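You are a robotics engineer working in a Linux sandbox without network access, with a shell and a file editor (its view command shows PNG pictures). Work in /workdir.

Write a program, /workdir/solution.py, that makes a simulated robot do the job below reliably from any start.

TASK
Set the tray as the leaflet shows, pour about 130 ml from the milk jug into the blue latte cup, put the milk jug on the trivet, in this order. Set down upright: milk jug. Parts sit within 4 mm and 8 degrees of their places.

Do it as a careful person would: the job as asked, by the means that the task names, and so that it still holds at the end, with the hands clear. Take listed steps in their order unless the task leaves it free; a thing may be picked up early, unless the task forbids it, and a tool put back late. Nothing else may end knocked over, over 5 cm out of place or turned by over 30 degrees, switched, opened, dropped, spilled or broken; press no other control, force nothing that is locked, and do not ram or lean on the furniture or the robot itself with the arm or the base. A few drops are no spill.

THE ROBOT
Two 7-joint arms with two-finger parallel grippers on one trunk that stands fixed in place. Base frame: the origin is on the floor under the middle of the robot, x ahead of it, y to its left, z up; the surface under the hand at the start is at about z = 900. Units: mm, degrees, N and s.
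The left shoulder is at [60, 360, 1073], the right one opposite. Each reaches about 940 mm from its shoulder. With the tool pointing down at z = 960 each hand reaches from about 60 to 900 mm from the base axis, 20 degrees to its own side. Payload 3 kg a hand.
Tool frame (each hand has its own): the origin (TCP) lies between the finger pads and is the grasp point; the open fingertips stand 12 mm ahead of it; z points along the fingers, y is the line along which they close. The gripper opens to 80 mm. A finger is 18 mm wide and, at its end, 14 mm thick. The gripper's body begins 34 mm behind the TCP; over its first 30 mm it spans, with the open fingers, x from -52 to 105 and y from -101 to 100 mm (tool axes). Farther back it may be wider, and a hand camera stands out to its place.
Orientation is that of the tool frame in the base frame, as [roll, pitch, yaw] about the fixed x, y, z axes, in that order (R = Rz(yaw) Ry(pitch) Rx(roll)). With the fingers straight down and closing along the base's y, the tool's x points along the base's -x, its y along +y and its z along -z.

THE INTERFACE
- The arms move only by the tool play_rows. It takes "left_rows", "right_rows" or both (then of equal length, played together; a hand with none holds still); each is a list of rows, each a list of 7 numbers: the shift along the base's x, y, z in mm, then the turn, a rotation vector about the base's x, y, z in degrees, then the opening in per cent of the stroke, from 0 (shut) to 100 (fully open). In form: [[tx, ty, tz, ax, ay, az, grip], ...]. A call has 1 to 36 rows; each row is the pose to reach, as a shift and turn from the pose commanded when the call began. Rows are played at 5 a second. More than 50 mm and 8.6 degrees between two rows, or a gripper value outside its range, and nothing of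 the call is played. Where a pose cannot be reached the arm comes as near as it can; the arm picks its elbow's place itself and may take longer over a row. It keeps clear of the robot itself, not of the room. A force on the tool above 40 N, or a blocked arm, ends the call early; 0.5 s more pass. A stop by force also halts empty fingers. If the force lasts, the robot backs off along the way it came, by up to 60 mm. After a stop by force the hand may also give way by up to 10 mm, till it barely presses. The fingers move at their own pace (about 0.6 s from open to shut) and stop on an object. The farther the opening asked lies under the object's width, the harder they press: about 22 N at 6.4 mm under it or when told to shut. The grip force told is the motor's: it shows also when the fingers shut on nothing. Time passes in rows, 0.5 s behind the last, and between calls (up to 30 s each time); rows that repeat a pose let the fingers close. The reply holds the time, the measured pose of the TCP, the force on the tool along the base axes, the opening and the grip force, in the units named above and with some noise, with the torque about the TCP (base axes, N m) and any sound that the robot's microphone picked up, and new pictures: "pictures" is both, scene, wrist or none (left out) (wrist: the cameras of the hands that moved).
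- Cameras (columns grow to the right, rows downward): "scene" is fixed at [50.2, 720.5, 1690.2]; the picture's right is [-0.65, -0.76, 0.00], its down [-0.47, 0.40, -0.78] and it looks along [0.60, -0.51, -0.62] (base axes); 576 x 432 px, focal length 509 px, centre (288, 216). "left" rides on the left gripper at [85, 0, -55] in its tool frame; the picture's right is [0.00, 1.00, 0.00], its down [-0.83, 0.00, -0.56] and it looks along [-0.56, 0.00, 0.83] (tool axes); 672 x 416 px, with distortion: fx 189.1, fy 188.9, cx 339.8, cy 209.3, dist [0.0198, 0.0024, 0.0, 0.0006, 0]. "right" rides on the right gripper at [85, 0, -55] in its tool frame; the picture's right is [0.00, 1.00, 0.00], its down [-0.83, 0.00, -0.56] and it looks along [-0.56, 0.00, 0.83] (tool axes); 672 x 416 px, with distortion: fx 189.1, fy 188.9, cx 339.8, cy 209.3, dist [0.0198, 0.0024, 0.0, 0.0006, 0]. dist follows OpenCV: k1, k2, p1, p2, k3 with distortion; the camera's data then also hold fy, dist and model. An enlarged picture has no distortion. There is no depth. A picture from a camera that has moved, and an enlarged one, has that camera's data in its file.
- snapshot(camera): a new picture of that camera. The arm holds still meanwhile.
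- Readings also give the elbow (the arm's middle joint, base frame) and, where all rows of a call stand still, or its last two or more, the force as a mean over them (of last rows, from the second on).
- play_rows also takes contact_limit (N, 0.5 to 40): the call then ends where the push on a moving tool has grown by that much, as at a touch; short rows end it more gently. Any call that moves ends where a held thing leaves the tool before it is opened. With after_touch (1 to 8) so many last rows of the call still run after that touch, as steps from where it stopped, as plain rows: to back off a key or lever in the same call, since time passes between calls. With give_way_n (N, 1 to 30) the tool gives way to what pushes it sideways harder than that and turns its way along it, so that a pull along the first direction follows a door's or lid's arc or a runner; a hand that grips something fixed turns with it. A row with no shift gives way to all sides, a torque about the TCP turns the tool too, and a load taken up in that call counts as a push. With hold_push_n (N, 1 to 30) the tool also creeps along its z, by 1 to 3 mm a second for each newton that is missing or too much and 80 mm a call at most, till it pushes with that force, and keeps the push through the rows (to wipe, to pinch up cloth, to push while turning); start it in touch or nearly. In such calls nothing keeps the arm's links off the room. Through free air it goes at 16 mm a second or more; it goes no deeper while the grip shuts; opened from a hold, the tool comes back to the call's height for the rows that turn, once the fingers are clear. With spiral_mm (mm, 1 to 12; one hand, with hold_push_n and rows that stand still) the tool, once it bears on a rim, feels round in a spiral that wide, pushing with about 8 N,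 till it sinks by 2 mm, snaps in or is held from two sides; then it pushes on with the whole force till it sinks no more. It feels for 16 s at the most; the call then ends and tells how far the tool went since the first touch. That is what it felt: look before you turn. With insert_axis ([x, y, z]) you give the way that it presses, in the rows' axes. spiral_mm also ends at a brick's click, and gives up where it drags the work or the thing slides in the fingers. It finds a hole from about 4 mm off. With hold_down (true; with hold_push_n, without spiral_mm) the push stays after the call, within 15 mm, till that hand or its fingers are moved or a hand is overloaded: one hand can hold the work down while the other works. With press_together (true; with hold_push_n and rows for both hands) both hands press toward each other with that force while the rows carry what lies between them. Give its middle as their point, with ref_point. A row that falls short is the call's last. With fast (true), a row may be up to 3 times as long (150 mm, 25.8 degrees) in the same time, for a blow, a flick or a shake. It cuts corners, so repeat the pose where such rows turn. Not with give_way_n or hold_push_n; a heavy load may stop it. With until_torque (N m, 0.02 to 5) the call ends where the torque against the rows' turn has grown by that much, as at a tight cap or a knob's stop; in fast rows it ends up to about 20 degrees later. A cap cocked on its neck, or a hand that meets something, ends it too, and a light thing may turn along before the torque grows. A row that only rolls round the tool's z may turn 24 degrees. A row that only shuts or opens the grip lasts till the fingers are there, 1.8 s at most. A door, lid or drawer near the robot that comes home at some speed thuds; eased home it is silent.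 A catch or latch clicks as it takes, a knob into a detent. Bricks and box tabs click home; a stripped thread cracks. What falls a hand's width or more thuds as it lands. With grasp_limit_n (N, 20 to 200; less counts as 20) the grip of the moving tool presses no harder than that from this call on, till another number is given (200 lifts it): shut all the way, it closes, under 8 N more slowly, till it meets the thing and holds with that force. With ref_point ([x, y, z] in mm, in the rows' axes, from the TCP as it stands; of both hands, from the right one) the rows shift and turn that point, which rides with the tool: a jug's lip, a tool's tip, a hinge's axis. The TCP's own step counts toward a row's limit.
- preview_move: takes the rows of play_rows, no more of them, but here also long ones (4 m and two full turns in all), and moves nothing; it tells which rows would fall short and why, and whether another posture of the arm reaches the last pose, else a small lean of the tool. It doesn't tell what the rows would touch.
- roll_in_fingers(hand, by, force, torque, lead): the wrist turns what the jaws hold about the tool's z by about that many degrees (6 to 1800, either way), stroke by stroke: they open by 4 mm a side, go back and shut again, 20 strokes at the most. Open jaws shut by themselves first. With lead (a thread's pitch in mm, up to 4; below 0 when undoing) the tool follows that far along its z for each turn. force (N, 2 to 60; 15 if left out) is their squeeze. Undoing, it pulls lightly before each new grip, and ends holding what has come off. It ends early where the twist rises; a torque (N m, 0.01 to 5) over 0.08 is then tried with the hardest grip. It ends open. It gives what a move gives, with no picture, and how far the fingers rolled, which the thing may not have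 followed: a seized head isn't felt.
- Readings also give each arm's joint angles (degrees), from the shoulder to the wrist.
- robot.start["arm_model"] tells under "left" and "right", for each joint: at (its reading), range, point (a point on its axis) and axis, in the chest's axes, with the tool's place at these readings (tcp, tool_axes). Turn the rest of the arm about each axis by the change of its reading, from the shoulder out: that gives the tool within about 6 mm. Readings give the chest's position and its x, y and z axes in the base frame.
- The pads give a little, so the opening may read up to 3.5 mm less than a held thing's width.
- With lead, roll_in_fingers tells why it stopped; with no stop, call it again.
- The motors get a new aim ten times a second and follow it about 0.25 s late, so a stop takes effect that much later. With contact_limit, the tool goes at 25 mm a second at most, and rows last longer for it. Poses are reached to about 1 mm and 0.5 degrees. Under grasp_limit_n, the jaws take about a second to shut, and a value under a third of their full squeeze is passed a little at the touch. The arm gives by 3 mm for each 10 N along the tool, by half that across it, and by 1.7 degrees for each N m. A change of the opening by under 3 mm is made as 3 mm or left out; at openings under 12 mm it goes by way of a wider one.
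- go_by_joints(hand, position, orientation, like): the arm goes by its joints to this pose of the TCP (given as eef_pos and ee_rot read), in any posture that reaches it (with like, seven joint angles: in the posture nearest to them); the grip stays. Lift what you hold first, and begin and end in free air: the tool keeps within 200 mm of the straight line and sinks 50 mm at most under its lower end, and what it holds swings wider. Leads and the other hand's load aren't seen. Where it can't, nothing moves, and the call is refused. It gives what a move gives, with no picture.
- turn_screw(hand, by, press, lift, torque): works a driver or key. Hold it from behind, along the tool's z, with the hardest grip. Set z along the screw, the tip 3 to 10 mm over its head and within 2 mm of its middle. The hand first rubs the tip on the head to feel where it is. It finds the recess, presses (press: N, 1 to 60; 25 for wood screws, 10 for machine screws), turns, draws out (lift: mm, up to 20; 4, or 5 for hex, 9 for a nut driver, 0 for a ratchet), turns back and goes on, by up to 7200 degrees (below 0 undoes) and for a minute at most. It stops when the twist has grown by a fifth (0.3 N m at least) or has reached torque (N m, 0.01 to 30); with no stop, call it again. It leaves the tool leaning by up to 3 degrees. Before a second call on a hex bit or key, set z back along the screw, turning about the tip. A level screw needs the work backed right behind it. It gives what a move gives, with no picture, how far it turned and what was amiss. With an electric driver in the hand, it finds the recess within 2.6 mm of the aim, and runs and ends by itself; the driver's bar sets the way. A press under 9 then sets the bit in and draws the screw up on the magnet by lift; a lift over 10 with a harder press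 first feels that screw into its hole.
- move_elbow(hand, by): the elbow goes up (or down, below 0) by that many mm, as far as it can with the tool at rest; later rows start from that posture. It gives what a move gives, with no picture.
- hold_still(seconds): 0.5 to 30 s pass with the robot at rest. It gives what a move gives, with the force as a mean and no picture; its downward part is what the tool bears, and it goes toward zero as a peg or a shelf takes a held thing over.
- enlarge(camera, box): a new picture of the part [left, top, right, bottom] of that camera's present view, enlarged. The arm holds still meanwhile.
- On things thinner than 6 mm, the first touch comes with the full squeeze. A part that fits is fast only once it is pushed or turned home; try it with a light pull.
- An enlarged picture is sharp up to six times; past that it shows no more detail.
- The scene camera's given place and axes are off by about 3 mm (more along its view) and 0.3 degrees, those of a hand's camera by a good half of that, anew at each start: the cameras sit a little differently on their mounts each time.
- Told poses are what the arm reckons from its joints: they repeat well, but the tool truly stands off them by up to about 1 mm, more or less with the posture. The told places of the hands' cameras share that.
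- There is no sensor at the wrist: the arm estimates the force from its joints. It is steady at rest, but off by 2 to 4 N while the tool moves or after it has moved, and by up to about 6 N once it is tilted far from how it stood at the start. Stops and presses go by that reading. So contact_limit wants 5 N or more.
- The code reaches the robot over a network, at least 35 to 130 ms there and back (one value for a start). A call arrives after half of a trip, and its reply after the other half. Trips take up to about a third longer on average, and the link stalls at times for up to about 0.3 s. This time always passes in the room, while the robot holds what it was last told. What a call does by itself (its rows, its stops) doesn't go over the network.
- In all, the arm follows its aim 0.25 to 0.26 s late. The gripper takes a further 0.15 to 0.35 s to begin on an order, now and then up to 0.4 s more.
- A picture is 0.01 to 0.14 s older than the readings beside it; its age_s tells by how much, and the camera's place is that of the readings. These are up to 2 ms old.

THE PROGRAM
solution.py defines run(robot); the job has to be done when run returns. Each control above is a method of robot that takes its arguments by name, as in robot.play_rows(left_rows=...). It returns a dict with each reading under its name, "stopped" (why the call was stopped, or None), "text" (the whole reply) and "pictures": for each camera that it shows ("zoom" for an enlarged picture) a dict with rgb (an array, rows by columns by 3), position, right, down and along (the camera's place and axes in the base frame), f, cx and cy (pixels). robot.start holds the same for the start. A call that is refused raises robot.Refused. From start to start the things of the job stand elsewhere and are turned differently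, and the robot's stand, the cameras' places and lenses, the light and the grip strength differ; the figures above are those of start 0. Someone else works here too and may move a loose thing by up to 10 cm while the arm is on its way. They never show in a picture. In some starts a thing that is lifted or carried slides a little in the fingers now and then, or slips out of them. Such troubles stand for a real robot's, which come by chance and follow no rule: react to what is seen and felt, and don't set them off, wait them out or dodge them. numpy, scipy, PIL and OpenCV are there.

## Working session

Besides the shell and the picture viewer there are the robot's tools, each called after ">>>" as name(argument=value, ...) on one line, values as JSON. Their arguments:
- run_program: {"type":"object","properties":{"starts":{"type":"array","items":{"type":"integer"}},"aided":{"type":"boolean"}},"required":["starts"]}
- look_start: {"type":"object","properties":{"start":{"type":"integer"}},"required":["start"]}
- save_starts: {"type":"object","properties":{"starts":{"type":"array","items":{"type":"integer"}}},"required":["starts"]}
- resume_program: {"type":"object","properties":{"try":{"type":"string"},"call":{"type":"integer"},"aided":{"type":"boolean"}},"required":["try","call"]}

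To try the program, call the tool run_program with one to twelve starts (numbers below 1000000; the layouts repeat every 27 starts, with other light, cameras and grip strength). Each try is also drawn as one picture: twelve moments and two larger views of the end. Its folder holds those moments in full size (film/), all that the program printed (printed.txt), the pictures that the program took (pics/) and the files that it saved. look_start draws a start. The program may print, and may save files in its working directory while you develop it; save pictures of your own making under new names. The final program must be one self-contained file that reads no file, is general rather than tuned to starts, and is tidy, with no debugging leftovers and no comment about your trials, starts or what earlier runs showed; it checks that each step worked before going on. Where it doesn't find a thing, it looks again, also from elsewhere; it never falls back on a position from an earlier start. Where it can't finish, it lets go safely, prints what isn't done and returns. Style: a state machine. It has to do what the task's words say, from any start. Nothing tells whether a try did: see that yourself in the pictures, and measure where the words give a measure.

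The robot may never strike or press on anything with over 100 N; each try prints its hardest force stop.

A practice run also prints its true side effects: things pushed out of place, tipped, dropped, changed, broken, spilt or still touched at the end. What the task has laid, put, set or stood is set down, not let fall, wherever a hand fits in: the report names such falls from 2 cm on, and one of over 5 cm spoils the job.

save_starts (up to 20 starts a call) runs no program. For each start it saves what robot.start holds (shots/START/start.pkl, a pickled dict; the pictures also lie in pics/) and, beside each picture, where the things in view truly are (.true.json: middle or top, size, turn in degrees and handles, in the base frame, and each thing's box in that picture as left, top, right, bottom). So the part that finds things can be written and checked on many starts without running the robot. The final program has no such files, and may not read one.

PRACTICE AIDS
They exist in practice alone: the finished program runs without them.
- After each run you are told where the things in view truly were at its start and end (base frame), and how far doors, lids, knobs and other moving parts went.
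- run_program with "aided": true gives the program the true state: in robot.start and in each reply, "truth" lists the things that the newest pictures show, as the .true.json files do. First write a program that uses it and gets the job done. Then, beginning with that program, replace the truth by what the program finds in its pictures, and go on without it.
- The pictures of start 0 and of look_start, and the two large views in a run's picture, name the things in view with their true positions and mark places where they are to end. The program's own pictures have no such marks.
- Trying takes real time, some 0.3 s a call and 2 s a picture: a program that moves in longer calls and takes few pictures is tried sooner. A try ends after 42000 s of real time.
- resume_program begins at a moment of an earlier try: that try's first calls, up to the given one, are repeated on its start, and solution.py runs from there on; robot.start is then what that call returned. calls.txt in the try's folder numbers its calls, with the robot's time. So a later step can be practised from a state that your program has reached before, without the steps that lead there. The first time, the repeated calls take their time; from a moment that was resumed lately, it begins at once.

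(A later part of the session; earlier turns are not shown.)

```bash
cd /workdir; cat src/80_pour.py src/90_service.py; ls runs/031_start30 runs/030_start46; ls dev
```

```text
# ---------------------------------------------------------------- pouring

MILK = 130.0
SPOUT = vec(-57.5, 0, 108)
WATCH_FROM = [(-20, 200, 330), (-90, 220, 300), (30, 150, 380)]


def cup_radius(height):
    return 35.1 + 0.176 * height


def cup_volume(height):
    """Millilitres up to that height, from an arbitrary mark."""
    return np.pi * cup_radius(height) ** 3 / (3 * 0.176) / 1000


def drink_level(view, cup, blinds, highest):
    """The height in the cup at which the drink meets the dark wall, and how clearly that shows."""
    heights, ring = np.arange(12, highest, 0.25), oval(1.0)[:-1:2]

    def rings(outward):
        flat = (cup_radius(heights) + outward)[:, None, None] * ring
        return np.concatenate([flat, np.broadcast_to(heights[:, None, None], flat.shape[:2] + (1,))], -1)

    points, eye = rings(0), apply(inverse(cup), view.eye[None])[0]
    at_rim = points + (eye - points) * (65 - points[..., 2:]) / (eye[2] - points[..., 2:])
    seen = (length(at_rim[..., :2]) < 44) & view.shows(apply(cup, points), blinds)
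    inner, outer = [view.sample(view.project(apply(cup, rings(outward))), 0.7) for outward in (-0.6, 0.6)]
    step = (inner[..., 0] - outer[..., 0]) / (inner[..., 0] + outer[..., 0] + 0.15)
    clearness = (step * seen).sum(1) / np.maximum(seen.sum(1), 16)
    peak = np.argmax(clearness)
    weights = np.maximum(clearness - 0.7 * clearness[peak], 0) * (np.abs(heights - heights[peak]) < 2.5) + 1e-12
    return np.average(heights, weights=weights), clearness[peak]


def pouring(cup, heading, tilt):
    """Poses of the jug, tilted toward the heading with its spout low over the cup.

    It swings round to that heading while it is still dry, which spares the wrist at both ends of the tilt.
    """
    heading = heading + np.interp(tilt, (0, 40), (18, 0))
    forward = np.interp(tilt, (0, 20, 40, 55), (-56, -31, -17, -15))
    height = np.interp(tilt, (0, 20, 40, 55, 75), (140, 127, 105, 90, 86))
    return frame(place_of(cup)) @ rz(heading) @ shift(forward, 0, height) @ rz(180) @ ry(-tilt) @ frame(-SPOUT)


class Pourer:
    """Pours with the right hand while the left hand's camera watches the drink rise."""

    FLOW = 9.0          # ml a second
    PER_DEGREE = 9.5    # ml that the jug gives for each degree
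    LAG = 0.4           # seconds that the milk runs on after a picture, if the jug goes back at once
    DRY_TILT, FULL_TILT = 34.0, 77.0

    def __init__(self, scout):
        self.scout, self.room = scout, scout.room
        self.watcher, self.arm = scout.arms
        self.espresso = self.level = None
        self.milk, self.tilt, self.heading, self.posts = 0.0, self.DRY_TILT, 0.0, 0

    @property
    def is_done(self):
        return self.milk > 0.95 * MILK

    def post_watcher(self):
        cup = place_of(self.room.pose(CUP))
        eye, self.posts = cup + WATCH_FROM[self.posts % len(WATCH_FROM)], self.posts + 1
        if not self.scout.post(self.watcher, eye, square(cup + 50 * UP, 60)):
            raise Trouble("there is no place to watch the cup from")

    def measure(self, find_cup=False):
        """Reads how much milk is in the cup. Returns the time of the reading."""
        views = self.scout.close_ups(CUP, self.room.pose(CUP), [self.watcher])
        if not views or find_cup and not self.scout.track(CUP, [self.watcher], views):
            raise Lost(CUP)
        highest = 62 if find_cup else min(self.level + 9, 62)
        level, clearness = drink_level(views[0], self.room.pose(CUP), self.scout.blinds(CUP), highest)
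        if clearness < (0.08 if find_cup else 0.04):
            raise Trouble("the drink's level doesn't show")
        self.level, self.espresso = level, self.espresso or level
        self.milk = max(cup_volume(level) - cup_volume(self.espresso), 0)
        return self.arm.link.readings["time_s"]

    def tools(self, tilts, heading=None):
        heading = self.heading if heading is None else heading
        return pouring(self.room.pose(CUP), heading, vec(tilts)) @ inverse(self.arm.in_hand)

    def cost(self, heading):
        """What it takes to pour toward that heading. The last degrees of the tilt may be out of reach, at a price."""
        arm, solids, tilts = self.arm, self.room.solids([JUG, CUP]), np.arange(0, 73, 4)
        path = self.tools(tilts, heading)
        cost, joints = arm.kinematics.rate(arm.joints, path[:1], arm.in_hand)
        stance = Stance(arm.kinematics, joints[0], path[0], arm.opening, JUG, arm.in_hand)
        if clearance(solids, apply(path, stance.skin)).min() < 0:
            return np.inf
        history = stance.along(path)[0]
        strain = np.minimum(arm.kinematics.strain(history), np.where(tilts > 60, 4, np.inf))
        return cost[0] + strain.max() + strain.mean() + stance.crowding(path, history, solids)

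    def come_up(self):
        """Brings the jug beside the cup and tilts it as far as it stays dry."""
        self.measure(find_cup=True)
        headings = np.arange(-40.0, 30, 5)
        for self.heading in headings[cheapest(vec([self.cost(heading) for heading in headings]), 3)]:
            if self.room.move(self.arm, self.tools([0]), 0.45):
                return
        raise Trouble("there is no way to pour")

    def pour(self):
        """Tilts on so that the milk runs evenly, and back just before there is enough. Ripples are smoothed out."""
        arm = self.arm
        self.tilt = max(self.DRY_TILT, self.tilt - 10)
        try:
            arm.follow(self.tools(np.linspace(0, self.tilt, 12)), 0.4)
            then = self.measure(find_cup=True)
            milk, flow, hold = self.milk, 0.0, 0.0
            while self.tilt < self.FULL_TILT:
                step = np.clip(1.3 * flow / self.PER_DEGREE + 0.2 * (self.FLOW - flow), 0, 2)
                self.tilt += step
                if arm.play(self.tools([self.tilt - step / 2, self.tilt])):
                    raise Stopped("the pouring arm was stopped")
                now = self.measure()
                cycle, then = now - then, now
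                surprise = self.milk - milk - flow * cycle
                milk, flow = milk + flow * cycle + 0.6 * surprise, max(flow + 0.2 * surprise / cycle, 0)
                hold = (MILK - milk) / max(flow, 2) - self.LAG
                if hold < cycle:
                    break
            onward = np.arange(np.clip(round(5 * hold), 0, 8) + 1) * 0.2 * flow / self.PER_DEGREE
            arm.play(self.tools(self.tilt + np.concatenate([onward[1:], onward[-1] - (6, 13, 19, 23)])))
        finally:
            tilt = tilt_of(self.room.pose(JUG))
            arm.follow(self.tools(np.linspace(tilt, 0, 12)), 0.45)
        self.measure(find_cup=True)
# ---------------------------------------------------------------- the job

SURVEY, INSPECTION = "survey", "inspection"
PATIENCE = 8


class Service:
    """The job as a state machine: each state is a method that returns the next state."""

    def __init__(self, robot):
        link = Link(robot)
        self.room = Room([Arm(link, side) for side in ("left", "right")])
        self.scout = Scout(self.room)
        self.pourer = Pourer(self.scout)
        self.step, self.errand = SURVEY, None
        self.done, self.given_up, self.lost = set(), set(), []
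        self.setbacks = dict.fromkeys([SURVEY, INSPECTION, TRIVET, *PLACES], 0)
        self.bumped = self.stuck = False

    def run(self):
        state = self.choose_step
        while state:
            try:
                state = state()
            except (Trouble, ArithmeticError, LookupError, ValueError) as trouble:
                state = self.take_setback(trouble)
        self.report()

    def choose_step(self):
        """The first step that is neither done nor given up. The tray is inspected before the pour and at the end."""
        self.errand = None
        steps = [SURVEY, *[name for name in PLACES if name != JUG], TRIVET, JUG]
        steps.insert(len(steps) - (JUG not in self.done), INSPECTION)
        self.step = next((step for step in steps if step not in self.done | self.given_up), None)
        if self.step is None or SURVEY in self.given_up:
            return self.finish
        if self.step not in PLACES:
            return {SURVEY: self.survey, TRIVET: self.look_for_crumbs, INSPECTION: self.inspect}[self.step]
        needed = CUP if self.step == JUG else PLACES[self.step][0]
        if needed in PLACES and self.room.offset(needed)[0] > 12:
            self.given_up.add(self.step)
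            return self.choose_step
        must_turn = self.step == JUG and not JugErrand.is_ready(self.room, not self.pourer.is_done)
        self.errand = JugTurning(self.scout) if must_turn else errand_for(self.step, self.scout)
        return self.plan

    def survey(self):
        self.scout.survey()
        self.done.add(SURVEY)
        return self.choose_step

    def look_for_crumbs(self):
        self.scout.review([TRIVET])
        crumbs = None if self.room.riders(TRIVET) else self.scout.crumbs()
        if crumbs is None:
            self.done.add(TRIVET)
            return self.choose_step
        self.errand = TrivetSliding(self.scout, crumbs)
        return self.plan

    def plan(self):
        if not self.errand.plan(self.setbacks[self.step]):
            for arm in self.room.arms:
                self.room.park(arm)
            self.errand.slack = 1.8
            if not self.errand.plan(self.setbacks[self.step]):
                self.lost.append(self.step)
                raise Trouble(f"there is no way to take the {self.step}")
        return self.approach

    def must_pour(self):
        return isinstance(self.errand, JugErrand) and not self.pourer.is_done

    def is_loaded(self):
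        return any(arm.held for arm in self.room.arms)

    def approach(self):
        if self.must_pour():
            self.pourer.post_watcher()
        else:
            self.errand.make_room()
        self.errand.approach()
        return self.take

    def take(self):
        self.errand.take()
        return self.pour if self.must_pour() else self.carry

    def pour(self):
        self.pourer.come_up()
        self.errand.make_sure()
        self.pourer.pour()
        if not self.pourer.is_done:
            raise Trouble(f"only {self.pourer.milk:.0f} ml are in the cup")
        self.errand.make_room()
        self.errand.make_sure()
        return self.carry

    def carry(self):
        self.errand.carry()
        return self.set_down

    def set_down(self):
        self.errand.set_down()
        return self.check

    def check(self):
        if not self.errand.check():
            raise Trouble(f"the {self.step} doesn't sit right")
        if not isinstance(self.errand, JugTurning):
            self.done.add(self.step)
            self.done.discard(INSPECTION)
        return self.choose_step

    def inspect(self):
        """Looks over what has been placed; what has since left its place is to be done again."""
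        placed = [name for name in PLACES if name in self.done]
        self.scout.review([TRAY] + [name for name in placed if name != JUG])
        if JUG in placed:
            self.scout.review([TRIVET, JUG])
        self.done -= {name for name in placed if not errand_for(name, self.scout).is_in_place(2.0)}
        self.done.add(INSPECTION)
        return self.choose_step

    def take_setback(self, trouble):
        print(f"{self.step or 'end'}: {trouble}")
        if self.step is None:
            return None
        self.setbacks[self.step] += 1
        self.bumped |= isinstance(trouble, Stopped)
        self.stuck |= isinstance(trouble, Stuck)
        if isinstance(trouble, Lost):
            self.lost.append(trouble.name)
        if isinstance(trouble, Moved) and trouble.name == TRIVET:
            self.done.discard(TRIVET)
        return self.recover if self.setbacks[self.step] < 2 * PATIENCE else self.finish

    def recover(self):
        """Gets the hand into a safe state: clear of the things, or with its load securely held."""
        errand, worn_out = self.errand, self.setbacks[self.step] >= PATIENCE
        needs_hand = self.step == JUG and TRIVET not in self.done | self.given_up
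        if errand and errand.arm:
            if errand.arm.held and not errand.holds():
                self.lost.append(errand.name)
                self.bumped = False
            elif errand.arm.held and not (worn_out or needs_hand or errand.engaged):
                return self.search
            elif errand.arm.held:
                errand.put_back()
                self.lost.append(errand.name)
            errand.release(self.room.pose(errand.name))
        if worn_out:
            self.given_up.add(self.step)
            self.lost.clear()
        return self.search

    def search(self):
        """Frees an arm that is stuck and finds again what is missing; after a bump, looks everything over."""
        if self.stuck:
            self.stuck = False
            self.room.untangle()
        if self.bumped and SURVEY in self.done:
            self.bumped = False
            for name in [name for name in self.room.poses if not self.room.holder(name) and name not in self.lost]:
                self.scout.review([name])
        if self.lost and self.is_loaded():
            self.errand.withdraw()
        while self.lost:
            self.scout.find_again(self.lost[0])
            self.lost = [name for name in self.lost if name != self.lost[0]]
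        if not self.is_loaded():
            return self.choose_step
        if self.must_pour():
            self.pourer.post_watcher()
            return self.pour
        self.errand.make_room()
        return self.carry

    def finish(self):
        self.step = None
        if self.is_loaded():
            self.errand.put_back()
        for arm in self.room.arms:
            self.room.park(arm)
        for arm in self.room.arms:
            self.room.move(arm, [arm.home])

    def report(self):
        undone = [f"the {name} is not in its place" for name in PLACES if name not in self.done]
        if not self.pourer.is_done:
            undone.append("the milk is not poured")
        print("Not done: " + "; ".join(undone) if undone else f"Done, with {self.pourer.milk:.0f} ml of milk.")


def run(robot):
    Service(robot).run()
runs/030_start46:
calls.txt
dev.txt
film.png
printed.txt
solution.py
trace.pkl

runs/031_start30:
calls.txt
dev.txt
film.png
printed.txt
solution.py
trace.pkl
b2.py
base.py
build.sh
dry.py
e1.py
e2.py
e3.py
e4.py
e5.py
e6.py
ed.py
fake.py
geo.py
gr.py
kin.py
lib0.py
logs.py
mk.py
mk.sh
ov.py
pf.py
plan_test.py
pt.sh
retrack.py
sa.py
sheet.py
sl.py
sm.sh
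tiles.py
tj.py
tr.py
vol.py
x0.py
x1.py
x10.py
x10h.py
x11.py
x2.py
x3.py
x9.py
x9h.py
y0.py
y1.py
y2.py
y3.py
y4.py
```

```bash
cd /workdir; find runs -name "log.pkl" | xargs ls -la | head -40; du -sh runs; cat dev/y0.py; cat dev/y4.py; cat dev/build.sh; cat dev/sm.sh; cat dev/b2.py; cat dev/sa.py; cat dev/sl.py
```

```text
-rw-r--r-- 1 agent agent 21890501 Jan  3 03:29 runs/005_start0/log.pkl
-rw-r--r-- 1 agent agent 15163752 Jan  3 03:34 runs/006_start0/log.pkl
-rw-r--r-- 1 agent agent  9924752 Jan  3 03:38 runs/007_start0/log.pkl
-rw-r--r-- 1 agent agent  8330884 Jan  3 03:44 runs/008_start0/log.pkl
-rw-r--r-- 1 agent agent 26958565 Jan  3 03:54 runs/009_start0/log.pkl
-rw-r--r-- 1 agent agent        5 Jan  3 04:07 runs/010_start0/log.pkl
-rw-r--r-- 1 agent agent 28644832 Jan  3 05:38 runs/011_start0/log.pkl
-rw-r--r-- 1 agent agent 30217429 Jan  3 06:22 runs/012_start0/log.pkl
-rw-r--r-- 1 agent agent 11618028 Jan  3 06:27 runs/013_start0/log.pkl
-rw-r--r-- 1 agent agent 12542553 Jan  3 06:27 runs/013_start1/log.pkl
-rw-r--r-- 1 agent agent 12931894 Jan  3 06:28 runs/013_start10/log.pkl
-rw-r--r-- 1 agent agent 14239136 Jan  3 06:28 runs/013_start11/log.pkl
-rw-r--r-- 1 agent agent        5 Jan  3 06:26 runs/013_start2/log.pkl
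-rw-r--r-- 1 agent agent 13752374 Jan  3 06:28 runs/013_start3/log.pkl
-rw-r--r-- 1 agent agent        5 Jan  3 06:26 runs/013_start4/log.pkl
-rw-r--r-- 1 agent agent 14679146 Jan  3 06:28 runs/013_start5/log.pkl
-rw-r--r-- 1 agent agent 12036023 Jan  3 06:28 runs/013_start6/log.pkl
-rw-r--r-- 1 agent agent 14766187 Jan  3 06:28 runs/013_start7/log.pkl
-rw-r--r-- 1 agent agent 13323133 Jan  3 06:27 runs/013_start8/log.pkl
-rw-r--r-- 1 agent agent 12365092 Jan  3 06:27 runs/013_start9/log.pkl
-rw-r--r-- 1 agent agent  8357782 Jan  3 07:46 runs/014_start0/log.pkl
-rw-r--r-- 1 agent agent 32417800 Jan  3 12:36 runs/025_start20/log.pkl
-rw-r--r-- 1 agent agent 22666147 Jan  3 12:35 runs/025_start22/log.pkl
-rw-r--r-- 1 agent agent 28801663 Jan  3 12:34 runs/025_start3/log.pkl
471M	runs
# dev overlay: logs pictures, truth and errors to files; the logic stays unaided
import pickle,time,traceback
np.set_printoptions(precision=1,suppress=True,linewidth=200)
SIZE_Z={TRAY:16,TRIVET:8,SAUCER:21,BISCUIT_DISH:22,SUGAR_DISH:19,BISCUIT:19,SUGAR:16,SPOON:8,CUP:65,JUG:110}
OFFX={CUP:17.5,JUG:11.3}
SHORT={TRAY:'tray',TRIVET:'trivet',SAUCER:'saucer',BISCUIT_DISH:'green',SUGAR_DISH:'blue',BISCUIT:'biscuit',SUGAR:'lump',SPOON:'spoon',CUP:'cup',JUG:'jug',MACHINE:'machine'}
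class D: log=[]; T={}; n=0; tag=''; lines=[]; link=None; job=None; scores=[]; states=[]; trace=[]
def say(*a): D.lines.append(f"{D.n:3d} {D.link.readings['time_s']:6.1f} "+' '.join(str(x) for x in a))
_call=Link.call
def _note(r):
    tr=r.get('truth')
    for t in (tr['things'] if isinstance(tr,dict) else tr or []):
        old=D.T.get(t['name']); D.T[t['name']]=t
        if old and t['name'] in SHORT and D.job and not D.job.room.holder(t['name']) and not (D.job.errand and D.job.errand.name==t['name'] and D.job.errand.lifted is not None) and length(vec(old['centre'])-t['centre'])>2.5: say('  TRUTH MOVED',SHORT[t['name']],old['centre'],t['centre'],'yaw',old['yaw'],t['yaw'],'tilt',t['tilt'])
def call(s,name,**a):
    D.link=s; r=_call(s,name,**a); D.n+=1; _note(r)
    D.trace.append(dict(n=D.n,name=name,args={k:(v[-1],len(v)) if k.endswith('_rows') else v for k,v in a.items()},state={k:v for k,v in s.readings.items() if k not in('pictures','truth','text','arm_model')},T={k:(t['centre'],t['yaw'],t['tilt']) for k,t in D.T.items() if k in SHORT},text=r.get('text','')[-300:] if r.get('stopped') or name=='move_elbow' else ''))
    if r.get('stopped'): say('  stopped:',r['stopped'])
    if name=='enlarge':
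        p=r['pictures']['zoom']; arm=[x for x in D.job.room.arms if x.side==a['camera']][0]
        D.log.append(dict(pic={**p,'rgb':None,'png':cv2.imencode('.png',p['rgb'])[1]},hand=a['camera'],tag=D.tag,truth=r.get('truth'),call=D.n,offset=arm.camera.offset,white=arm.camera.white,
            beliefs={n:D.job.room.pose(n) for n in D.job.room.poses},held=[x.held for x in D.job.room.arms],state={k:v for k,v in s.readings.items() if k not in('pictures','truth','text','arm_model')}))
    return r
Link.call=call
def err(name,P):
    t=D.T.get(name)
    if not t: return f'at {place_of(P)} tilt {tilt_of(P):.0f}'
    tt=t['tilt'] if name!=SUGAR else abs(wrapped(t['tilt'],90))
    return f"err {at(P,OFFX.get(name,0),0,SIZE_Z[name]/2)-vec(t['centre'])} tilt {tilt_of(P):.1f}/{tt:.0f}"+(f" yaw {wrapped(yaw_of(P)-t['yaw'],90 if name==SUGAR else 360):.1f}" if len(LOOKS[name].spins)>1 else '')
_bf=best_fit
def best_fit(*a,**k):
    r=_bf(*a,**k); D.scores+=[r[1],r[2]]; return r
_track=Scout.track
def track(s,name,arms,views=None):
    D.tag='track '+SHORT[name]; D.scores=[]; b=s.room.pose(name); r=_track(s,name,arms,views); P=s.room.pose(name); h=s.room.holder(name)
    say(f'  #{len(D.log)-1} track',SHORT[name],''.join(a.side[0] for a in arms),r,'/'.join('%.2f'%x for x in D.scores),'moved %.1f'%length(place_of(P)-place_of(b)),err(name,P),f'held o={h.opening}' if h else ''); return r
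Scout.track=track
_spot=Scout.spot; _cu=Scout.close_ups; _credit=Scout.credit; _search=search; _identify=identify
def spot(s,name,views,middle,half):
    global search,identify
    D.tag='spot '+SHORT[name]; t0=time.process_time(); txt=[]
    def good(P): t=D.T.get(name); return '' if not t else '*' if length(at(P,OFFX.get(name,0),0,SIZE_Z[name]/2)-vec(t['centre']))<6 else '!'
    def search(*a):
        global identify
        F=_search(*a); txt.extend('%.2f%s'%(m*s.credit(name,p),good(p)) for p,m in sorted(F,key=lambda f:-f[1]*s.credit(name,f[0]))[:4]); txt.append('|')
        def identify(*a): p,m=_identify(*a); txt.append('%.2f%s'%(m,good(p))); return p,m
        return F
    try: r=_spot(s,name,views,middle,half)
    finally: search,identify=_search,_identify
    say(f'  #{len(D.log)-1} spot',SHORT[name],r,*txt,err(name,s.room.poses[name]) if r else '','cpu %.1f'%(time.process_time()-t0)); D.tag='tile'; return r
Scout.spot=spot
_sm=Scout.spot_machine
def sm(s,g):
    r=_sm(s,g); t=D.T.get('power button'); say('  machine',r,place_of(s.room.machine) if r else '',t and t['centre']); return r
Scout.spot_machine=sm
_cr=Scout.crumbs
def cr(s):
    r=_cr(s); say('  crumbs',r); return r
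Scout.crumbs=cr
_dl=drink_level
def drink_level(*a):
    r=_dl(*a); p=D.job.pourer; say(f'  #{len(D.log)-1} level %.2f clear %.3f milk %.1f tilt %.1f'%(*r,cup_volume(r[0])-cup_volume(p.espresso or r[0]),tilt_of(D.job.room.pose(JUG))),'true tilt',D.T.get(JUG,{}).get('tilt'),'o',p.arm.opening); return r
_ip=Errand.is_in_place
def ip(s,l=1.0):
    r=_ip(s,l); txt=''
    if D.T:
        def tp(n): t=D.T[n]; return frame(t['centre'])@rz(t['yaw'])@shift(-OFFX.get(n,0),0,-SIZE_Z[n]/2)
        b,pl,per=PLACES[s.name]; G=frame(place_of(tp(b)))@rz(D.T[TRAY]['yaw'])@pl; E=inverse(G)@tp(s.name)
        txt=f"TRUE {place_of(E)} yaw {wrapped(yaw_of(E),per) if per else 0:.1f} tilt {D.T[s.name]['tilt']}"
    say('  placed',SHORT[s.name],r,s.room.offset(s.name),txt); return r
Errand.is_in_place=ip
def wrap(n):
    f=getattr(Service,n)
    def g(s,*a):
        e=s.errand; arm=e and e.arm; D.tag=n
        if n=='take_setback': say('SETBACK',a[0],'' if isinstance(a[0],Trouble) else 'BUG '+''.join(traceback.format_exception(a[0])))
        elif n not in('plan','choose_step'): say(n,SHORT.get(s.step,s.step),*((arm.side,'o',arm.opening,'q',arm.joints.round().astype(int)) if arm else ()))
        if n=='approach': D.states.append((D.n,dict(poses=dict(s.room.poses),machine=s.room.machine,done=set(s.done),cams=[(a.camera.mount,a.camera.offset,a.camera.white) for a in s.room.arms])))
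        return f(s,*a)
    setattr(Service,n,g)
for n in 'look_for_crumbs survey plan approach take pour carry set_down check inspect take_setback recover search finish'.split(): wrap(n)
def run(robot):
    _note(robot.start); D.job=job=Service(robot); D.link=job.room.arms[0].link; D.link.readings.setdefault('time_s',0)
    try: job.run()
    except Exception: say(traceback.format_exc()); raise
    finally:
        say('end cpu %.0f'%time.process_time()); open('dev.txt','w').write('\n'.join(D.lines)+'\n'); pickle.dump(D.log,open('log.pkl','wb')); pickle.dump(D.trace,open('trace.pkl','wb'))
# saucer only: to the tray and back, several times
def choose_step(s):
    s.errand=None
    if SURVEY not in s.done: s.step=SURVEY; return s.survey
    if not hasattr(s,'home'): s.home,s.trips,s.back=upright(s.room.poses[SAUCER]),0,False; s.home[2,3]=BOARD_TOP
    if s.trips>=9 or s.given_up: return s.finish
    s.step=SAUCER; s.errand=SaucerErrand(s.scout); s.setbacks[SAUCER]=min(s.setbacks[SAUCER],3)
    s.errand.dislike=0.5*np.random.default_rng(s.trips).random(len(s.errand.grasps))*(s.trips>0)
    return s.plan
Service.choose_step=choose_step
_goal=Room.goal
Room.goal=lambda s,n: D.job.home if n==SAUCER and getattr(D.job,'back',False) else _goal(s,n)
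def check(s):
    if not s.back: say('check saucer',s.errand.arm.side); s.errand.check()
    else: s.scout.review([SAUCER])
    s.trips+=1; s.back=not s.back
    return s.choose_step
Service.check=check
#!/bin/bash
# build.sh [extra files] -> solution.py
cd /workdir; python3 - "$@" <<'P'
import sys,glob
fs=sorted(glob.glob('src/*.py'))+['dev/'+a for a in sys.argv[1:]]
open('solution.py','w').write('\n\n\n'.join(open(f).read().strip('\n') for f in fs)+'\n')
P
python3 -m py_compile solution.py
#!/bin/bash
# sm.sh RUN : short summary of each try
for d in /workdir/runs/$1_start*; do echo "== $(basename $d) $(tail -1 $d/dev.txt) | $(tail -1 $d/printed.txt)"
grep -E "SETBACK|BUG|TRUTH MOVED|crumbs \\[|Traceback" $d/dev.txt | cut -c1-150
grep placed $d/dev.txt | awk '{a[$4]=$0} END{for(k in a) print a[k]}' | sed -E 's/.*placed ([a-z]+) ([A-Za-z]+) .*TRUE (.*) yaw (.*) tilt (.*)/\1\3y\4 t\5/; s/ +/ /g; s/\[ /[/' | sort | tr '\n' ';'; echo
grep " level " $d/dev.txt | tail -1 | cut -c1-100; done
# offline access to src/*.py and the y0 logs
import glob,sys,pickle,json,os
sys.path.insert(0,'/workdir/dev')
for f in sorted(glob.glob('/workdir/src/*.py')): exec(compile(open(f).read(),f,'exec'))
from logs import load,sheet
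np.set_printoptions(precision=2,suppress=True,linewidth=200)
SIZE_Z={TRAY:16,TRIVET:8,SAUCER:21,BISCUIT_DISH:22,SUGAR_DISH:19,BISCUIT:19,SUGAR:16,SPOON:8,CUP:65,JUG:110}
OFFX={CUP:17.5,JUG:11.3}
NAME={'tray':TRAY,'trivet':TRIVET,'saucer':SAUCER,'green':BISCUIT_DISH,'blue':SUGAR_DISH,'biscuit':BISCUIT,'lump':SUGAR,'spoon':SPOON,'cup':CUP,'jug':JUG}
def things(e):
    tr=e.get('truth') or []
    return {t['name']:t for t in (tr['things'] if isinstance(tr,dict) else tr)}
def true_pose(t): return frame(t['centre'])@rz(t['yaw'])@shift(-OFFX.get(t['name'],0),0,-SIZE_Z[t['name']]/2)
def tool_of(e):
    s,h=e['state'],e['hand']
    return frame(s[h+'_eef_pos'],Rotation.from_euler('xyz',s[h+'_ee_rot'],degrees=True).as_matrix())
import types
_START=pickle.load(open('/workdir/shots/0/start.pkl','rb'))
def other_blinds(e):
    link=types.SimpleNamespace(readings={**_START,**e['state']})
    return Arm(link,'left' if e['hand']=='right' else 'right').blinds()
def view_of(e):
    v=View(e['pic'],tool_of(e),e['state'][e['hand']+'_opening'],e['offset'],e['white'],other_blinds(e)); v.raw=e['pic']['rgb']; return v
def blinds_of(e,name):
    return [s.placed(P) for n,P in e['beliefs'].items() if n not in(name,PLACES.get(name,(None,))[0]) for s in SHAPES[n]]
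def overlay(v,look,poses,size=440,solids=(),margin=1.15,around=None,gamma=0.65):
    poses=np.reshape(poses,(-1,4,4))
    u=v.project(look.seen_from(poses[:1],v.eye)[0][0] if around is None else around); lo,hi=u.min(0),u.max(0); c=(lo+hi)/2; k=size/max((hi-lo).max()*margin,20)
    M=np.array([[k,0,size/2-k*c[0]],[0,k,size/2-k*c[1]]]); im=cv2.warpAffine((255*(v.raw/255)**gamma).astype(np.uint8),M,(size,size),flags=cv2.INTER_CUBIC)
    for P,col in zip(poses,((255,0,0),(0,255,0),(255,255,0))):
        p,a,w=look.seen_from(P[None],v.eye); ok=(w[0]>0.05)&v.shows(p[0],solids); u=v.project(p[0])
        for q in u[ok]: cv2.circle(im,tuple(((M[:,:2]@q+M[:,2])*16).astype(int)),20,col,-1,cv2.LINE_AA,4)
    return im
# saucer carries: grip force, pinch depth, tilt after lift and after carry
import pickle,sys,glob,re,numpy as np
from scipy.spatial.transform import Rotation as R
for pre in sys.argv[1:]:
  for d in sorted(glob.glob(f'/workdir/runs/{pre}*')):
    try: T=pickle.load(open(d+'/trace.pkl','rb')); L=open(d+'/dev.txt').read().split('\n')
    except Exception: continue
    for l in L:
        m=re.match(r' *(\d+) +\S+ take saucer (\w+)',l)
        if not m: continue
        n=int(m[1]); h=m[2]; out=[]; k=n; started=False
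        for t in T[n:n+30]:
            a=t['args']
            if t['name']!='play_rows' or h+'_rows' not in a: continue
            s=t['state']; g=a[h+'_rows'][0][6]
            if g==0:
                c,y,tl=t['T']['latte saucer']; M=R.from_euler('xyz',s[h+'_ee_rot'],degrees=True).as_matrix(); v=(np.array(c)-s[h+'_eef_pos'])@M
                tt=np.degrees(np.arccos(-M[2,2]))
                if not started: out.append('gf%.0f'%s[h+'_grip_force'])
                started=True
                out.append(f"x{a[h+'_rows'][1]}:d{np.linalg.norm(v):.0f},s{tl+tt-73:.0f},o{s[h+'_opening']}"+('!LEFT' if 'left the' in t['text'] else ''))
                if len(out)>4: break
            elif started: break
        print(d[-11:].replace('_start',' '),n,h[0],*out)
# sl.py RUNprefix.. : the saucer's true place (forward, aside; from the hand's view) while it is lowered
import pickle,sys,glob,re,os,numpy as np
from scipy.spatial.transform import Rotation
for d in sorted(sum([glob.glob(f'/workdir/runs/{p}*') for p in sys.argv[1:]],[])):
    if not os.path.exists(d+'/trace.pkl'): continue
    T={t['n']:t for t in pickle.load(open(d+'/trace.pkl','rb'))}
    for m in re.finditer(r'^ *(\d+) +[\d.]+ check saucer (\w+)',open(d+'/dev.txt').read(),re.M):
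        n,h=int(m[1]),m[2]; out=[]
        for k in range(n-7,n+1):
            t=T[k]
            if t['name']!='play_rows': continue
            R=Rotation.from_euler('xyz',t['state'][h+'_ee_rot'],degrees=True).as_matrix(); f=R[:,2]*(1,1,0); f/=np.linalg.norm(f); s=np.cross((0,0,1),f)
            c,y,_=t['T']['serving board']; g=np.array(c)-78*np.array([np.cos(np.radians(y)),np.sin(np.radians(y)),0]); p,_,tl=t['T']['latte saucer']; e=np.array(p)-g
            fw=e@f-(np.cos(np.radians(tl))*-30+30+10.5*np.sin(np.radians(tl)))
            out.append('%4.1f,%4.1f z%d t%d F%2.0f'%(fw,e@s,p[2]-900,tl,np.array(t['state'][h+'_contact_force'])@f))
        print(d[14:17],d[23:],h[0],' | '.join(out[-6:]))
```

```bash
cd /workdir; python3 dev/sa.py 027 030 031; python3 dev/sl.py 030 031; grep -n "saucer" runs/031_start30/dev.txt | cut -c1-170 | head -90
```

```text
027 29 60 r gf25 x5:d71,s-46,o6.7 x20:d76,s-1,o0.7 x22:d76,s-1,o0.7 x3:d76,s-1,o1.0
027 30 60 r gf35 x5:d70,s-46,o6.8 x20:d80,s3,o0.4 x18:d80,s12,o0.4 x1:d80,s10,o0.4
027 30 116 r gf35 x5:d71,s-45,o6.0 x19:d76,s-2,o0.4 x3:d77,s-2,o0.4 x3:d76,s-2,o0.4
027 32 59 l gf36 x5:d69,s-45,o8.7 x20:d75,s0,o1.2 x19:d75,s0,o1.2 x3:d74,s-1,o1.2
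027 33 61 r gf29 x5:d70,s-47,o7.8 x20:d75,s-0,o1.2 x22:d75,s1,o1.2 x3:d75,s-0,o1.2
027 33 98 r gf29 x5:d72,s-45,o6.2 x20:d78,s2,o0.8 x2:d78,s2,o0.8 x3:d78,s-1,o1.2
027 34 59 r gf37 x5:d69,s-45,o7.7 x20:d75,s-2,o0.7 x18:d75,s-1,o0.7 x3:d75,s-1,o0.7
027 34 95 l gf37 x5:d73,s-45,o5.4 x20:d77,s1,o0.9 x6:d77,s1,o0.9 x3:d78,s-1,o0.9
027 35 63 r gf26 x5:d70,s-46,o7.6 x20:d75,s1,o1.1 x21:d75,s-0,o1.1 x3:d76,s-1,o1.1
027 36 59 r gf42 x5:d73,s-46,o6.5 x20:d77,s0,o1.0 x20:d78,s0,o1.0 x3:d77,s-2,o1.0
027 37 69 r gf33 x5:d70,s-46,o7.5 x20:d76,s-1,o0.9 x16:d75,s0,o0.9 x3:d76,s-1,o0.9
030 34 58 r gf37 x5:d70,s-45,o7.7 x20:d76,s-0,o1.0 x21:d75,s-0,o1.0 x3:d75,s-1,o1.0
030 34 95 l gf37 x5:d73,s-45,o4.9 x20:d78,s1,o0.7 x6:d78,s2,o0.7 x2:d77,s1,o0.7
030 34 136 r gf37 x5:d70,s-44,o5.8 x20:d74,s-2,o0.3 x2:d76,s-2,o0.3 x3:d75,s-2,o0.3
030 35 59 r gf26 x5:d69,s-46,o8.4 x20:d74,s-1,o0.8 x21:d74,s-1,o0.8 x3:d74,s-1,o0.8
030 36 61 r gf42 x5:d70,s-45,o8.0 x20:d75,s0,o1.0 x19:d75,s1,o1.0 x3:d74,s-1,o1.0
030 43 62 l gf26 x5:d71,s-45,o6.1 x19:d76,s0,o0.6 x25:d76,s0,o0.6 x3:d76,s-1,o0.6
030 44 58 r gf27 x5:d69,s-45,o8.3 x20:d85,s-41,o0.0!LEFT
030 44 83 r gf27 x5:d69,s-46,o7.8 x20:d80,s-43,o0.0!LEFT
030 44 120 r gf28 x5:d70,s-46,o8.2 x20:d89,s-42,o0.0!LEFT
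030 44 144 l gf27 x5:d70,s-47,o8.2 x20:d81,s-44,o0.0!LEFT
030 44 167 r gf27 x5:d71,s-46,o7.4 x20:d76,s-1,o1.0 x21:d77,s0,o1.0 x3:d76,s-1,o1.0
030 45 60 r gf34 x5:d69,s-46,o8.5 x20:d74,s-1,o1.0 x19:d74,s-1,o1.0 x3:d74,s-1,o1.0
030 46 62 r gf30 x5:d70,s-45,o7.5 x20:d76,s0,o0.9 x18:d79,s26,o2.3
030 46 147 r gf29 x5:d71,s-46,o5.8 x20:d75,s-2,o0.3 x22:d76,s-1,o0.3 x3:d76,s-2,o0.3
030 52 73 r gf34 x5:d71,s-45,o6.3 x19:d99,s-28,o0.0!LEFT
030 52 97 r gf34 x5:d70,s-45,o7.9 x20:d87,s-43,o0.0!LEFT x6:d111,s-43,o0.0
030 52 158 r gf34 x5:d71,s-45,o7.3 x20:d76,s1,o0.9 x32:d76,s2,o1.1 x3:d77,s-2,o1.1
031 30 63 l gf35 x5:d70,s-45,o6.0 x21:d75,s-0,o0.4 x23:d109,s-2,o0.0!LEFT
031 30 88 l gf34 x5:d70,s-47,o5.6 x21:d75,s-1,o0.4 x18:d75,s-1,o0.4 x3:d75,s-1,o0.4
031 30 122 r gf35 x5:d70,s-46,o5.6 x21:d76,s-1,o0.4 x16:d76,s-1,o0.4 x3:d75,s-1,o0.4
031 30 152 r gf36 x5:d73,s-45,o4.4 x21:d80,s13,o0.8 x18:d78,s3,o0.8 x18:d78,s3,o0.8
031 32 61 l gf36 x5:d70,s-45,o8.3 x21:d75,s0,o1.0 x20:d75,s0,o1.0 x3:d75,s-1,o1.0
031 32 95 l gf36 x5:d70,s-46,o5.9 x21:d75,s-1,o0.4 x23:d75,s-1,o0.4 x3:d75,s0,o0.3
031 32 127 r gf36 x5:d69,s-45,o7.2 x21:d73,s-1,o0.5 x19:d74,s-1,o0.5 x3:d73,s-1,o0.5
031 32 159 r gf36 x5:d70,s-46,o7.9 x21:d75,s0,o1.0 x18:d75,s-0,o1.0 x18:d75,s0,o1.0
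031 32 190 l gf36 x5:d71,s-46,o7.3 x21:d81,s15,o1.0
031 32 215 r gf36 x5:d69,s-45,o8.1 x21:d74,s-1,o1.0 x25:d75,s0,o0.9 x3:d75,s-1,o0.9
031 32 247 l gf36 x5:d70,s-46,o7.8 x21:d75,s0,o1.0 x19:d75,s0,o1.0 x3:d75,s1,o1.0
031 32 278 l gf36 x5:d71,s-46,o7.7 x21:d75,s0,o1.0 x23:d76,s1,o1.0 x1:d75,s1,o1.0
031 32 316 l gf36 x5:d70,s-46,o8.1 x21:d75,s1,o1.0 x23:d75,s1,o1.0 x3:d76,s0,o1.0
031 32 347 r gf36 x5:d72,s-47,o4.2 x21:d77,s1,o0.4 x23:d77,s2,o0.4 x3:d77,s-2,o0.4
031 34 59 r gf36 x5:d71,s-46,o7.8 x21:d75,s0,o1.0 x21:d76,s1,o1.0 x3:d75,s-1,o1.0
031 34 97 r gf37 x5:d72,s-45,o5.8 x21:d76,s-0,o0.7 x18:d77,s-0,o0.7 x3:d77,s0,o0.7
031 34 127 r gf38 x5:d69,s-45,o8.3 x21:d75,s0,o1.0 x20:d75,s0,o1.0 x3:d75,s-1,o1.0
031 34 160 r gf37 x5:d70,s-46,o6.5 x21:d75,s-1,o0.7 x22:d76,s-0,o0.7 x3:d76,s-0,o0.7
031 34 190 r gf37 x5:d69,s-45,o8.5 x21:d74,s-1,o0.9 x20:d74,s-1,o0.9 x3:d74,s-1,o0.9
031 34 224 l gf37 x5:d71,s-46,o6.1 x22:d75,s-2,o0.3 x18:d75,s-2,o0.3 x3:d76,s-1,o0.3
031 34 254 r gf37 x5:d70,s-45,o8.3 x21:d75,s-0,o1.0 x23:d75,s0,o1.0 x3:d75,s-1,o1.0
031 34 287 r gf37 x5:d70,s-45,o6.1 x21:d75,s-1,o0.7 x22:d75,s-1,o0.7 x3:d76,s-0,o0.7
031 34 318 r gf37 x5:d70,s-45,o8.2 x21:d75,s-1,o1.0 x23:d75,s-1,o1.0 x3:d75,s-1,o1.0
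030 34 r -7.5, 1.0 z36 t24 F-0 | -1.4,-0.3 z24 t6 F-1 | -3.4,-0.3 z24 t5 F-2 | -3.4,-0.3 z24 t5 F-2 | -3.4,-0.3 z24 t5 F-2 | -3.4,-0.3 z24 t5 F-0
030 34 l -13.6, 1.8 z38 t26 F 1 | -6.0, 0.7 z25 t5 F 1 | -6.5, 0.7 z25 t7 F 0 | -6.5, 0.7 z25 t7 F 0 | -6.5, 0.7 z25 t7 F 0 | -6.5, 0.7 z25 t7 F 0
030 34 r -7.4, 0.8 z38 t23 F-1 | -2.1, 0.8 z24 t6 F-1 | -0.9, 0.8 z21 t0 F-2 | -0.9, 0.8 z21 t0 F-1 | -0.9, 0.8 z21 t0 F-2 | -0.9, 0.8 z21 t0 F-1
030 35 r -5.1, 1.4 z35 t24 F-0 |  1.2, 0.0 z24 t5 F-4 | -2.1,-0.5 z23 t4 F 0 | -0.5, 1.3 z21 t0 F 0 | -0.5, 1.3 z21 t0 F 0 | -0.5, 1.3 z21 t0 F-1
030 36 r -7.7, 0.3 z36 t24 F 6 | -0.6, 0.8 z24 t5 F 3 | -0.3,-0.1 z23 t2 F 3 | -0.9, 0.3 z21 t0 F 3 | -0.9, 0.3 z21 t0 F 3 | -0.9, 0.3 z21 t0 F 5
030 43 l -4.0,-1.0 z35 t24 F 0 |  0.8,-0.7 z24 t5 F-1 |  0.7,-0.4 z22 t1 F-1 |  0.9,-0.4 z21 t0 F-1 |  0.9,-0.4 z21 t0 F-1 |  0.9,-0.4 z21 t0 F 1
030 44 r -5.9,-0.1 z35 t24 F-1 |  1.5, 0.8 z23 t3 F-5 |  2.1, 0.8 z21 t0 F-2 |  2.1, 0.8 z21 t0 F-2 |  2.1, 0.8 z21 t0 F-2 |  2.1, 0.8 z21 t0 F 1
030 45 r -6.4,-1.1 z36 t24 F 0 |  0.9, 0.5 z24 t5 F-1 |  1.8, 0.5 z22 t1 F 1 |  1.0, 0.8 z21 t0 F 1 |  1.0, 0.8 z21 t0 F 1 |  1.0, 0.8 z21 t0 F 2
030 46 r -7.1, 0.0 z38 t23 F 2 | -0.8, 0.8 z24 t4 F 2 | -0.1,-0.6 z22 t1 F 0 | -0.1,-0.6 z21 t1 F 0 | -0.1,-0.6 z21 t1 F 0 | -0.1,-0.6 z21 t1 F 1
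030 52 r -3.8,-0.8 z35 t24 F 1 |  0.8,-0.9 z24 t6 F 0 |  1.5,-0.9 z23 t3 F 1 |  1.0,-1.0 z21 t0 F 1 |  1.0,-1.0 z21 t0 F 1 |  1.1,-0.9 z21 t0 F 2
031 30 l -6.6, 0.7 z36 t24 F-0 |  1.6, 0.2 z23 t3 F-4 |  1.2, 0.4 z21 t0 F-1 |  1.2, 0.4 z21 t0 F-1 |  1.2, 0.4 z21 t0 F-1 |  1.2, 0.4 z21 t0 F-1
031 32 l -5.9,-0.2 z36 t24 F-0 |  0.9,-0.3 z24 t5 F-4 | -2.0,-0.8 z23 t4 F-0 | -1.5,-0.8 z22 t2 F-1 | -1.1,-0.8 z21 t0 F-1 | -1.1,-0.8 z21 t0 F 0
031 32 r -7.9, 0.1 z37 t24 F-1 |  1.2,-0.2 z24 t4 F-1 | -1.4, 0.1 z23 t2 F 0 | -1.0, 0.1 z21 t0 F 0 | -1.0, 0.1 z21 t0 F 0 | -1.0, 0.1 z21 t0 F 0
031 32 r -6.6, 1.0 z36 t24 F-1 |  1.2, 0.4 z24 t5 F-5 |  1.8, 0.4 z23 t2 F-1 |  1.2, 0.7 z21 t0 F-1 |  1.2, 0.7 z21 t0 F-1 |  1.2, 0.7 z21 t0 F 1
031 32 l -9.5,-0.1 z36 t25 F-1 | -0.3,-1.3 z24 t4 F-1 |  0.3,-1.3 z22 t1 F-1 |  0.5,-1.3 z21 t0 F-0 |  0.5,-1.3 z21 t0 F-0 |  0.5,-1.3 z21 t0 F 1
031 32 r -2.5,-0.7 z35 t23 F 0 |  1.2,-0.3 z23 t2 F-3 |  0.6,-0.1 z21 t0 F-0 |  0.6,-0.1 z21 t0 F-0 |  0.6,-0.1 z21 t0 F-0 |  0.6,-0.1 z21 t0 F-0
031 34 r -6.0, 1.4 z36 t24 F-0 |  0.7, 0.9 z24 t5 F-3 | -2.7, 0.7 z24 t4 F 0 | -3.4,-0.2 z24 t5 F 0 | -3.4,-0.2 z24 t5 F 0 | -3.4,-0.1 z24 t5 F-0
031 34 r -6.5, 0.5 z36 t24 F-1 |  0.4, 0.0 z24 t4 F-5 | -1.8, 0.2 z23 t4 F-1 | -1.2, 0.2 z22 t1 F-1 | -1.5,-0.7 z21 t0 F-1 | -1.5,-0.7 z21 t0 F-1
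031 34 r -6.5, 0.1 z36 t24 F-0 |  0.5, 1.3 z23 t3 F-3 | -0.3, 1.1 z22 t2 F-1 |  0.1, 1.1 z21 t0 F-1 |  0.1, 1.1 z21 t0 F-1 |  0.1, 1.1 z21 t0 F-2
031 34 r -6.4, 0.9 z36 t24 F-2 | -0.1,-0.4 z24 t5 F-2 | -2.4,-0.5 z24 t5 F-2 |  0.0, 0.0 z21 t0 F-1 |  0.0, 0.0 z21 t0 F-2 |  0.0, 0.0 z21 t0 F 0
031 34 r -6.9, 0.0 z36 t24 F-3 |  1.2, 0.2 z24 t5 F-2 |  0.9, 0.6 z23 t2 F-3 |  1.3, 0.6 z21 t0 F-2 |  1.3, 0.6 z21 t0 F-3 |  1.3, 0.6 z21 t0 F-0
7: 36   43.1   #29 spot saucer True 0.77* 0.19! 0.19! 0.16! | 0.76* err [0.9 1.2 2.6] tilt 0.4/0 cpu 3.4
14: 54   71.5 approach saucer left o 80.0 q [ 25  -9   9 100   2  89 -56]
15: 58   79.3   #46 track saucer l True 0.78/0.50/0.79/0.51 moved 1.9 err [1.2 0.4 0.9] tilt 0.4/0 
16: 60   81.4   #47 track saucer l True 0.77/0.44/0.77/0.44 moved 0.6 err [0.7 0.3 0.6] tilt 0.5/0 
17: 63   83.7   #48 track saucer l True 0.73/0.39/0.72/0.39 moved 0.2 err [0.5 0.3 0.7] tilt 0.6/0 
18: 63   83.7 take saucer left o 20.4 q [ 32  15  17 121 -44  39   2]
19: 68   93.2   #49 track saucer l True 0.80/0.35/0.82/0.36 moved 2.6 err [-0.2 -0.4  0.6] tilt 22.6/23 held o=0.4
20: 68   93.2 carry saucer left o 0.4 q [ 41  12  11 121 -74  46  25]
23: 69   95.5 recover saucer left o 0.0 q [ 42   9  12 124 -70  55  30]
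24: 70   95.5   #50 track saucer l False 0.22/-0.04/0.27/0.02 moved 0.0 err [-4.9 29.7 48.1] tilt 20.1/16 held o=0.0
25: 73   99.8 search saucer left o 24.0 q [ 42   9  12 124 -70  55  29]
26: 79  106.6   #54 spot saucer True 0.78* 0.21! 0.13! | 0.77* err [0.8 2.8 0.3] tilt 0.5/0 cpu 1.4
27: 79  106.6 approach saucer left o 24.0 q [ 34 -14 -10 104  -2  90  25]
28: 83  114.7   #55 track saucer l True 0.78/0.45/0.78/0.45 moved 2.9 err [ 1.1 -0.   0.2] tilt 0.5/0 
29: 85  116.9   #56 track saucer l True 0.73/0.40/0.73/0.40 moved 0.7 err [0.8 0.  0.8] tilt 0.6/0 
30: 88  119.3   #57 track saucer l True 0.70/0.37/0.69/0.37 moved 0.3 err [ 1.2 -0.1  0.7] tilt 0.5/0 
31: 88  119.3 take saucer left o 20.0 q [ 52  31   0  92 -27  68  31]
32: 94  129.6   #58 track saucer l True 0.82/0.36/0.84/0.38 moved 4.3 err [ 0.4 -0.5  0.5] tilt 20.5/21 held o=0.4
33: 94  129.6 carry saucer left o 0.4 q [ 61  35  -6  84 -42  86  34]
34: 95  134.6 set_down saucer left o 0.4 q [ 46   9 -17 121 -33  89  53]
36:100  137.4   #62 track saucer lr True 0.76/0.27/0.75/0.26 moved 1.1 err [0.6 0.8 1.5] tilt 20.6/21 held o=0.4
37:107  155.7 check saucer left
39:111  155.7   #66 track saucer lr True 0.69/0.31/0.68/0.31 moved 0.8 err [0.1 1.3 1. ] tilt 0.8/0 
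40:111  155.7   placed saucer True [0.4 0.7 0.  0.8] TRUE [-1.  -0.8 -0.5] yaw 0.0 tilt 0
41:115  168.8 approach saucer right o 80.0 q [ -9 -49   0 131   0  98  -9]
42:117  173.6   #67 track saucer r True 0.72/0.38/0.72/0.37 moved 1.1 err [-0.9  0.9  0.9] tilt 0.7/0 
43:119  175.6   #68 track saucer r True 0.70/0.37/0.69/0.37 moved 0.7 err [-0.7  0.4  0.9] tilt 0.2/0 
44:122  177.9   #69 track saucer r True 0.70/0.37/0.70/0.37 moved 0.3 err [-0.4  0.5  1. ] tilt 0.1/0 
45:122  177.9 take saucer right o 20.0 q [ 32  41  41  91 -60  54  -5]
47:127  187.4   #70 track saucer r True 0.72/0.30/0.74/0.31 moved 2.0 err [-2.7 -0.4  1.8] tilt 22.2/22 held o=0.4
48:127  187.4 carry saucer right o 0.4 q [ 39  34  33  95 -84  52  15]
49:128  191.8 set_down saucer right o 0.4 q [ 23   3  23 132 -71  52  32]
51:133  194.4   #74 track saucer lr True 0.73/0.27/0.75/0.29 moved 1.4 err [-1.2  1.2  0.8] tilt 21.7/21 held o=0.4
52:144  214.4   #76 track saucer lr True 0.78/0.50/0.77/0.49 moved 3.7 err [0.3 2.5 0. ] tilt 0.5/0 
53:144  214.4 approach saucer right o 24.0 q [ 10 -17   2 108   1  90  13]
54:148  221.3   #77 track saucer r True 0.78/0.50/0.79/0.51 moved 2.4 err [0.3 0.5 1.3] tilt 0.7/0 
55:150  223.3   #78 track saucer r True 0.74/0.42/0.75/0.42 moved 1.1 err [-0.2 -0.4  1.3] tilt 0.6/0 
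56:152  224.9   #79 track saucer r True 0.70/0.37/0.71/0.38 moved 0.3 err [-0.3 -0.3  1.6] tilt 0.4/0 
57:152  224.9 take saucer right o 20.0 q [ 15   8   3 128  38  43 -14]
58:158  235.3   #80 track saucer r True 0.43/0.08/0.41/0.08 moved 3.9 err [-1.1  4.2 17.8] tilt 28.2/35 held o=0.8
59:158  235.3 carry saucer right o 0.8 q [  8   7   5 127  63  58 -33]
61:159  240.1 set_down saucer right o 0.8 q [ 33  37  17  87  52  47 -10]
65:162  241.9 recover saucer right o 0.8 q [ 32  37  18  87  52  48 -11]
66:164  241.9   #84 track saucer lr True 0.40/0.10/0.72/0.37 moved 9.7 err [-0.5  3.1 -0.8] tilt 24.4/25 held o=0.8
67:164  241.9 search saucer right o 0.8 q [ 32  37  18  87  52  48 -11]
75:190  297.6 recover saucer right o 0.8 q [  5   6   8 127  64  58 -34]
76:191  297.6   #102 track saucer r True 0.77/0.35/0.79/0.37 moved 0.5 err [ 0.1  2.7 -0.9] tilt 24.4/25 held o=0.8
77:191  297.6 search saucer right o 0.8 q [  5   6   8 127  64  58 -34]
85:219  362.0 recover saucer right o 0.8 q [  5   6   8 127  63  58 -34]
86:220  362.0   #122 track saucer r True 0.78/0.36/0.78/0.36 moved 0.5 err [ 0.4  3.  -0.8] tilt 24.4/25 held o=0.8
87:220  362.0 search saucer right o 0.8 q [  5   6   8 127  63  58 -34]
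95:246  420.3 recover saucer right o 0.8 q [  5   7   8 127  64  58 -34]
96:247  420.3   #140 track saucer r True 0.77/0.35/0.78/0.36 moved 0.7 err [ 0.1  2.4 -0.4] tilt 24.1/24 held o=0.8
97:247  420.3 search saucer right o 0.8 q [  5   7   8 127  64  58 -34]
105:273  479.7 recover saucer right o 0.8 q [  5   7   8 126  63  58 -34]
106:274  479.7   #158 track saucer r True 0.78/0.36/0.78/0.36 moved 0.4 err [0.6 2.3 0. ] tilt 24.3/25 held o=0.8
107:274  479.7 search saucer right o 0.8 q [  5   7   8 126  63  58 -34]
115:298  538.9 recover saucer right o 0.8 q [  5   7   8 127  64  58 -34]
116:299  538.9   #174 track saucer r True 0.77/0.35/0.76/0.34 moved 0.8 err [ 0.3  1.  -0.5] tilt 24.5/25 held o=0.8
117:299  538.9 search saucer right o 0.8 q [  5   7   8 127  64  58 -34]
125:327  596.8 recover saucer right o 0.8 q [  5   6   8 127  64  57 -34]
126:328  596.8   #194 track saucer r True 0.75/0.34/0.78/0.35 moved 0.2 err [0.3 1.3 0.2] tilt 24.9/25 held o=0.8
127:336  618.5 search saucer right o 24.0 q [  2   7   6 127  62  60 -37]
128:336  618.5 finish saucer
```

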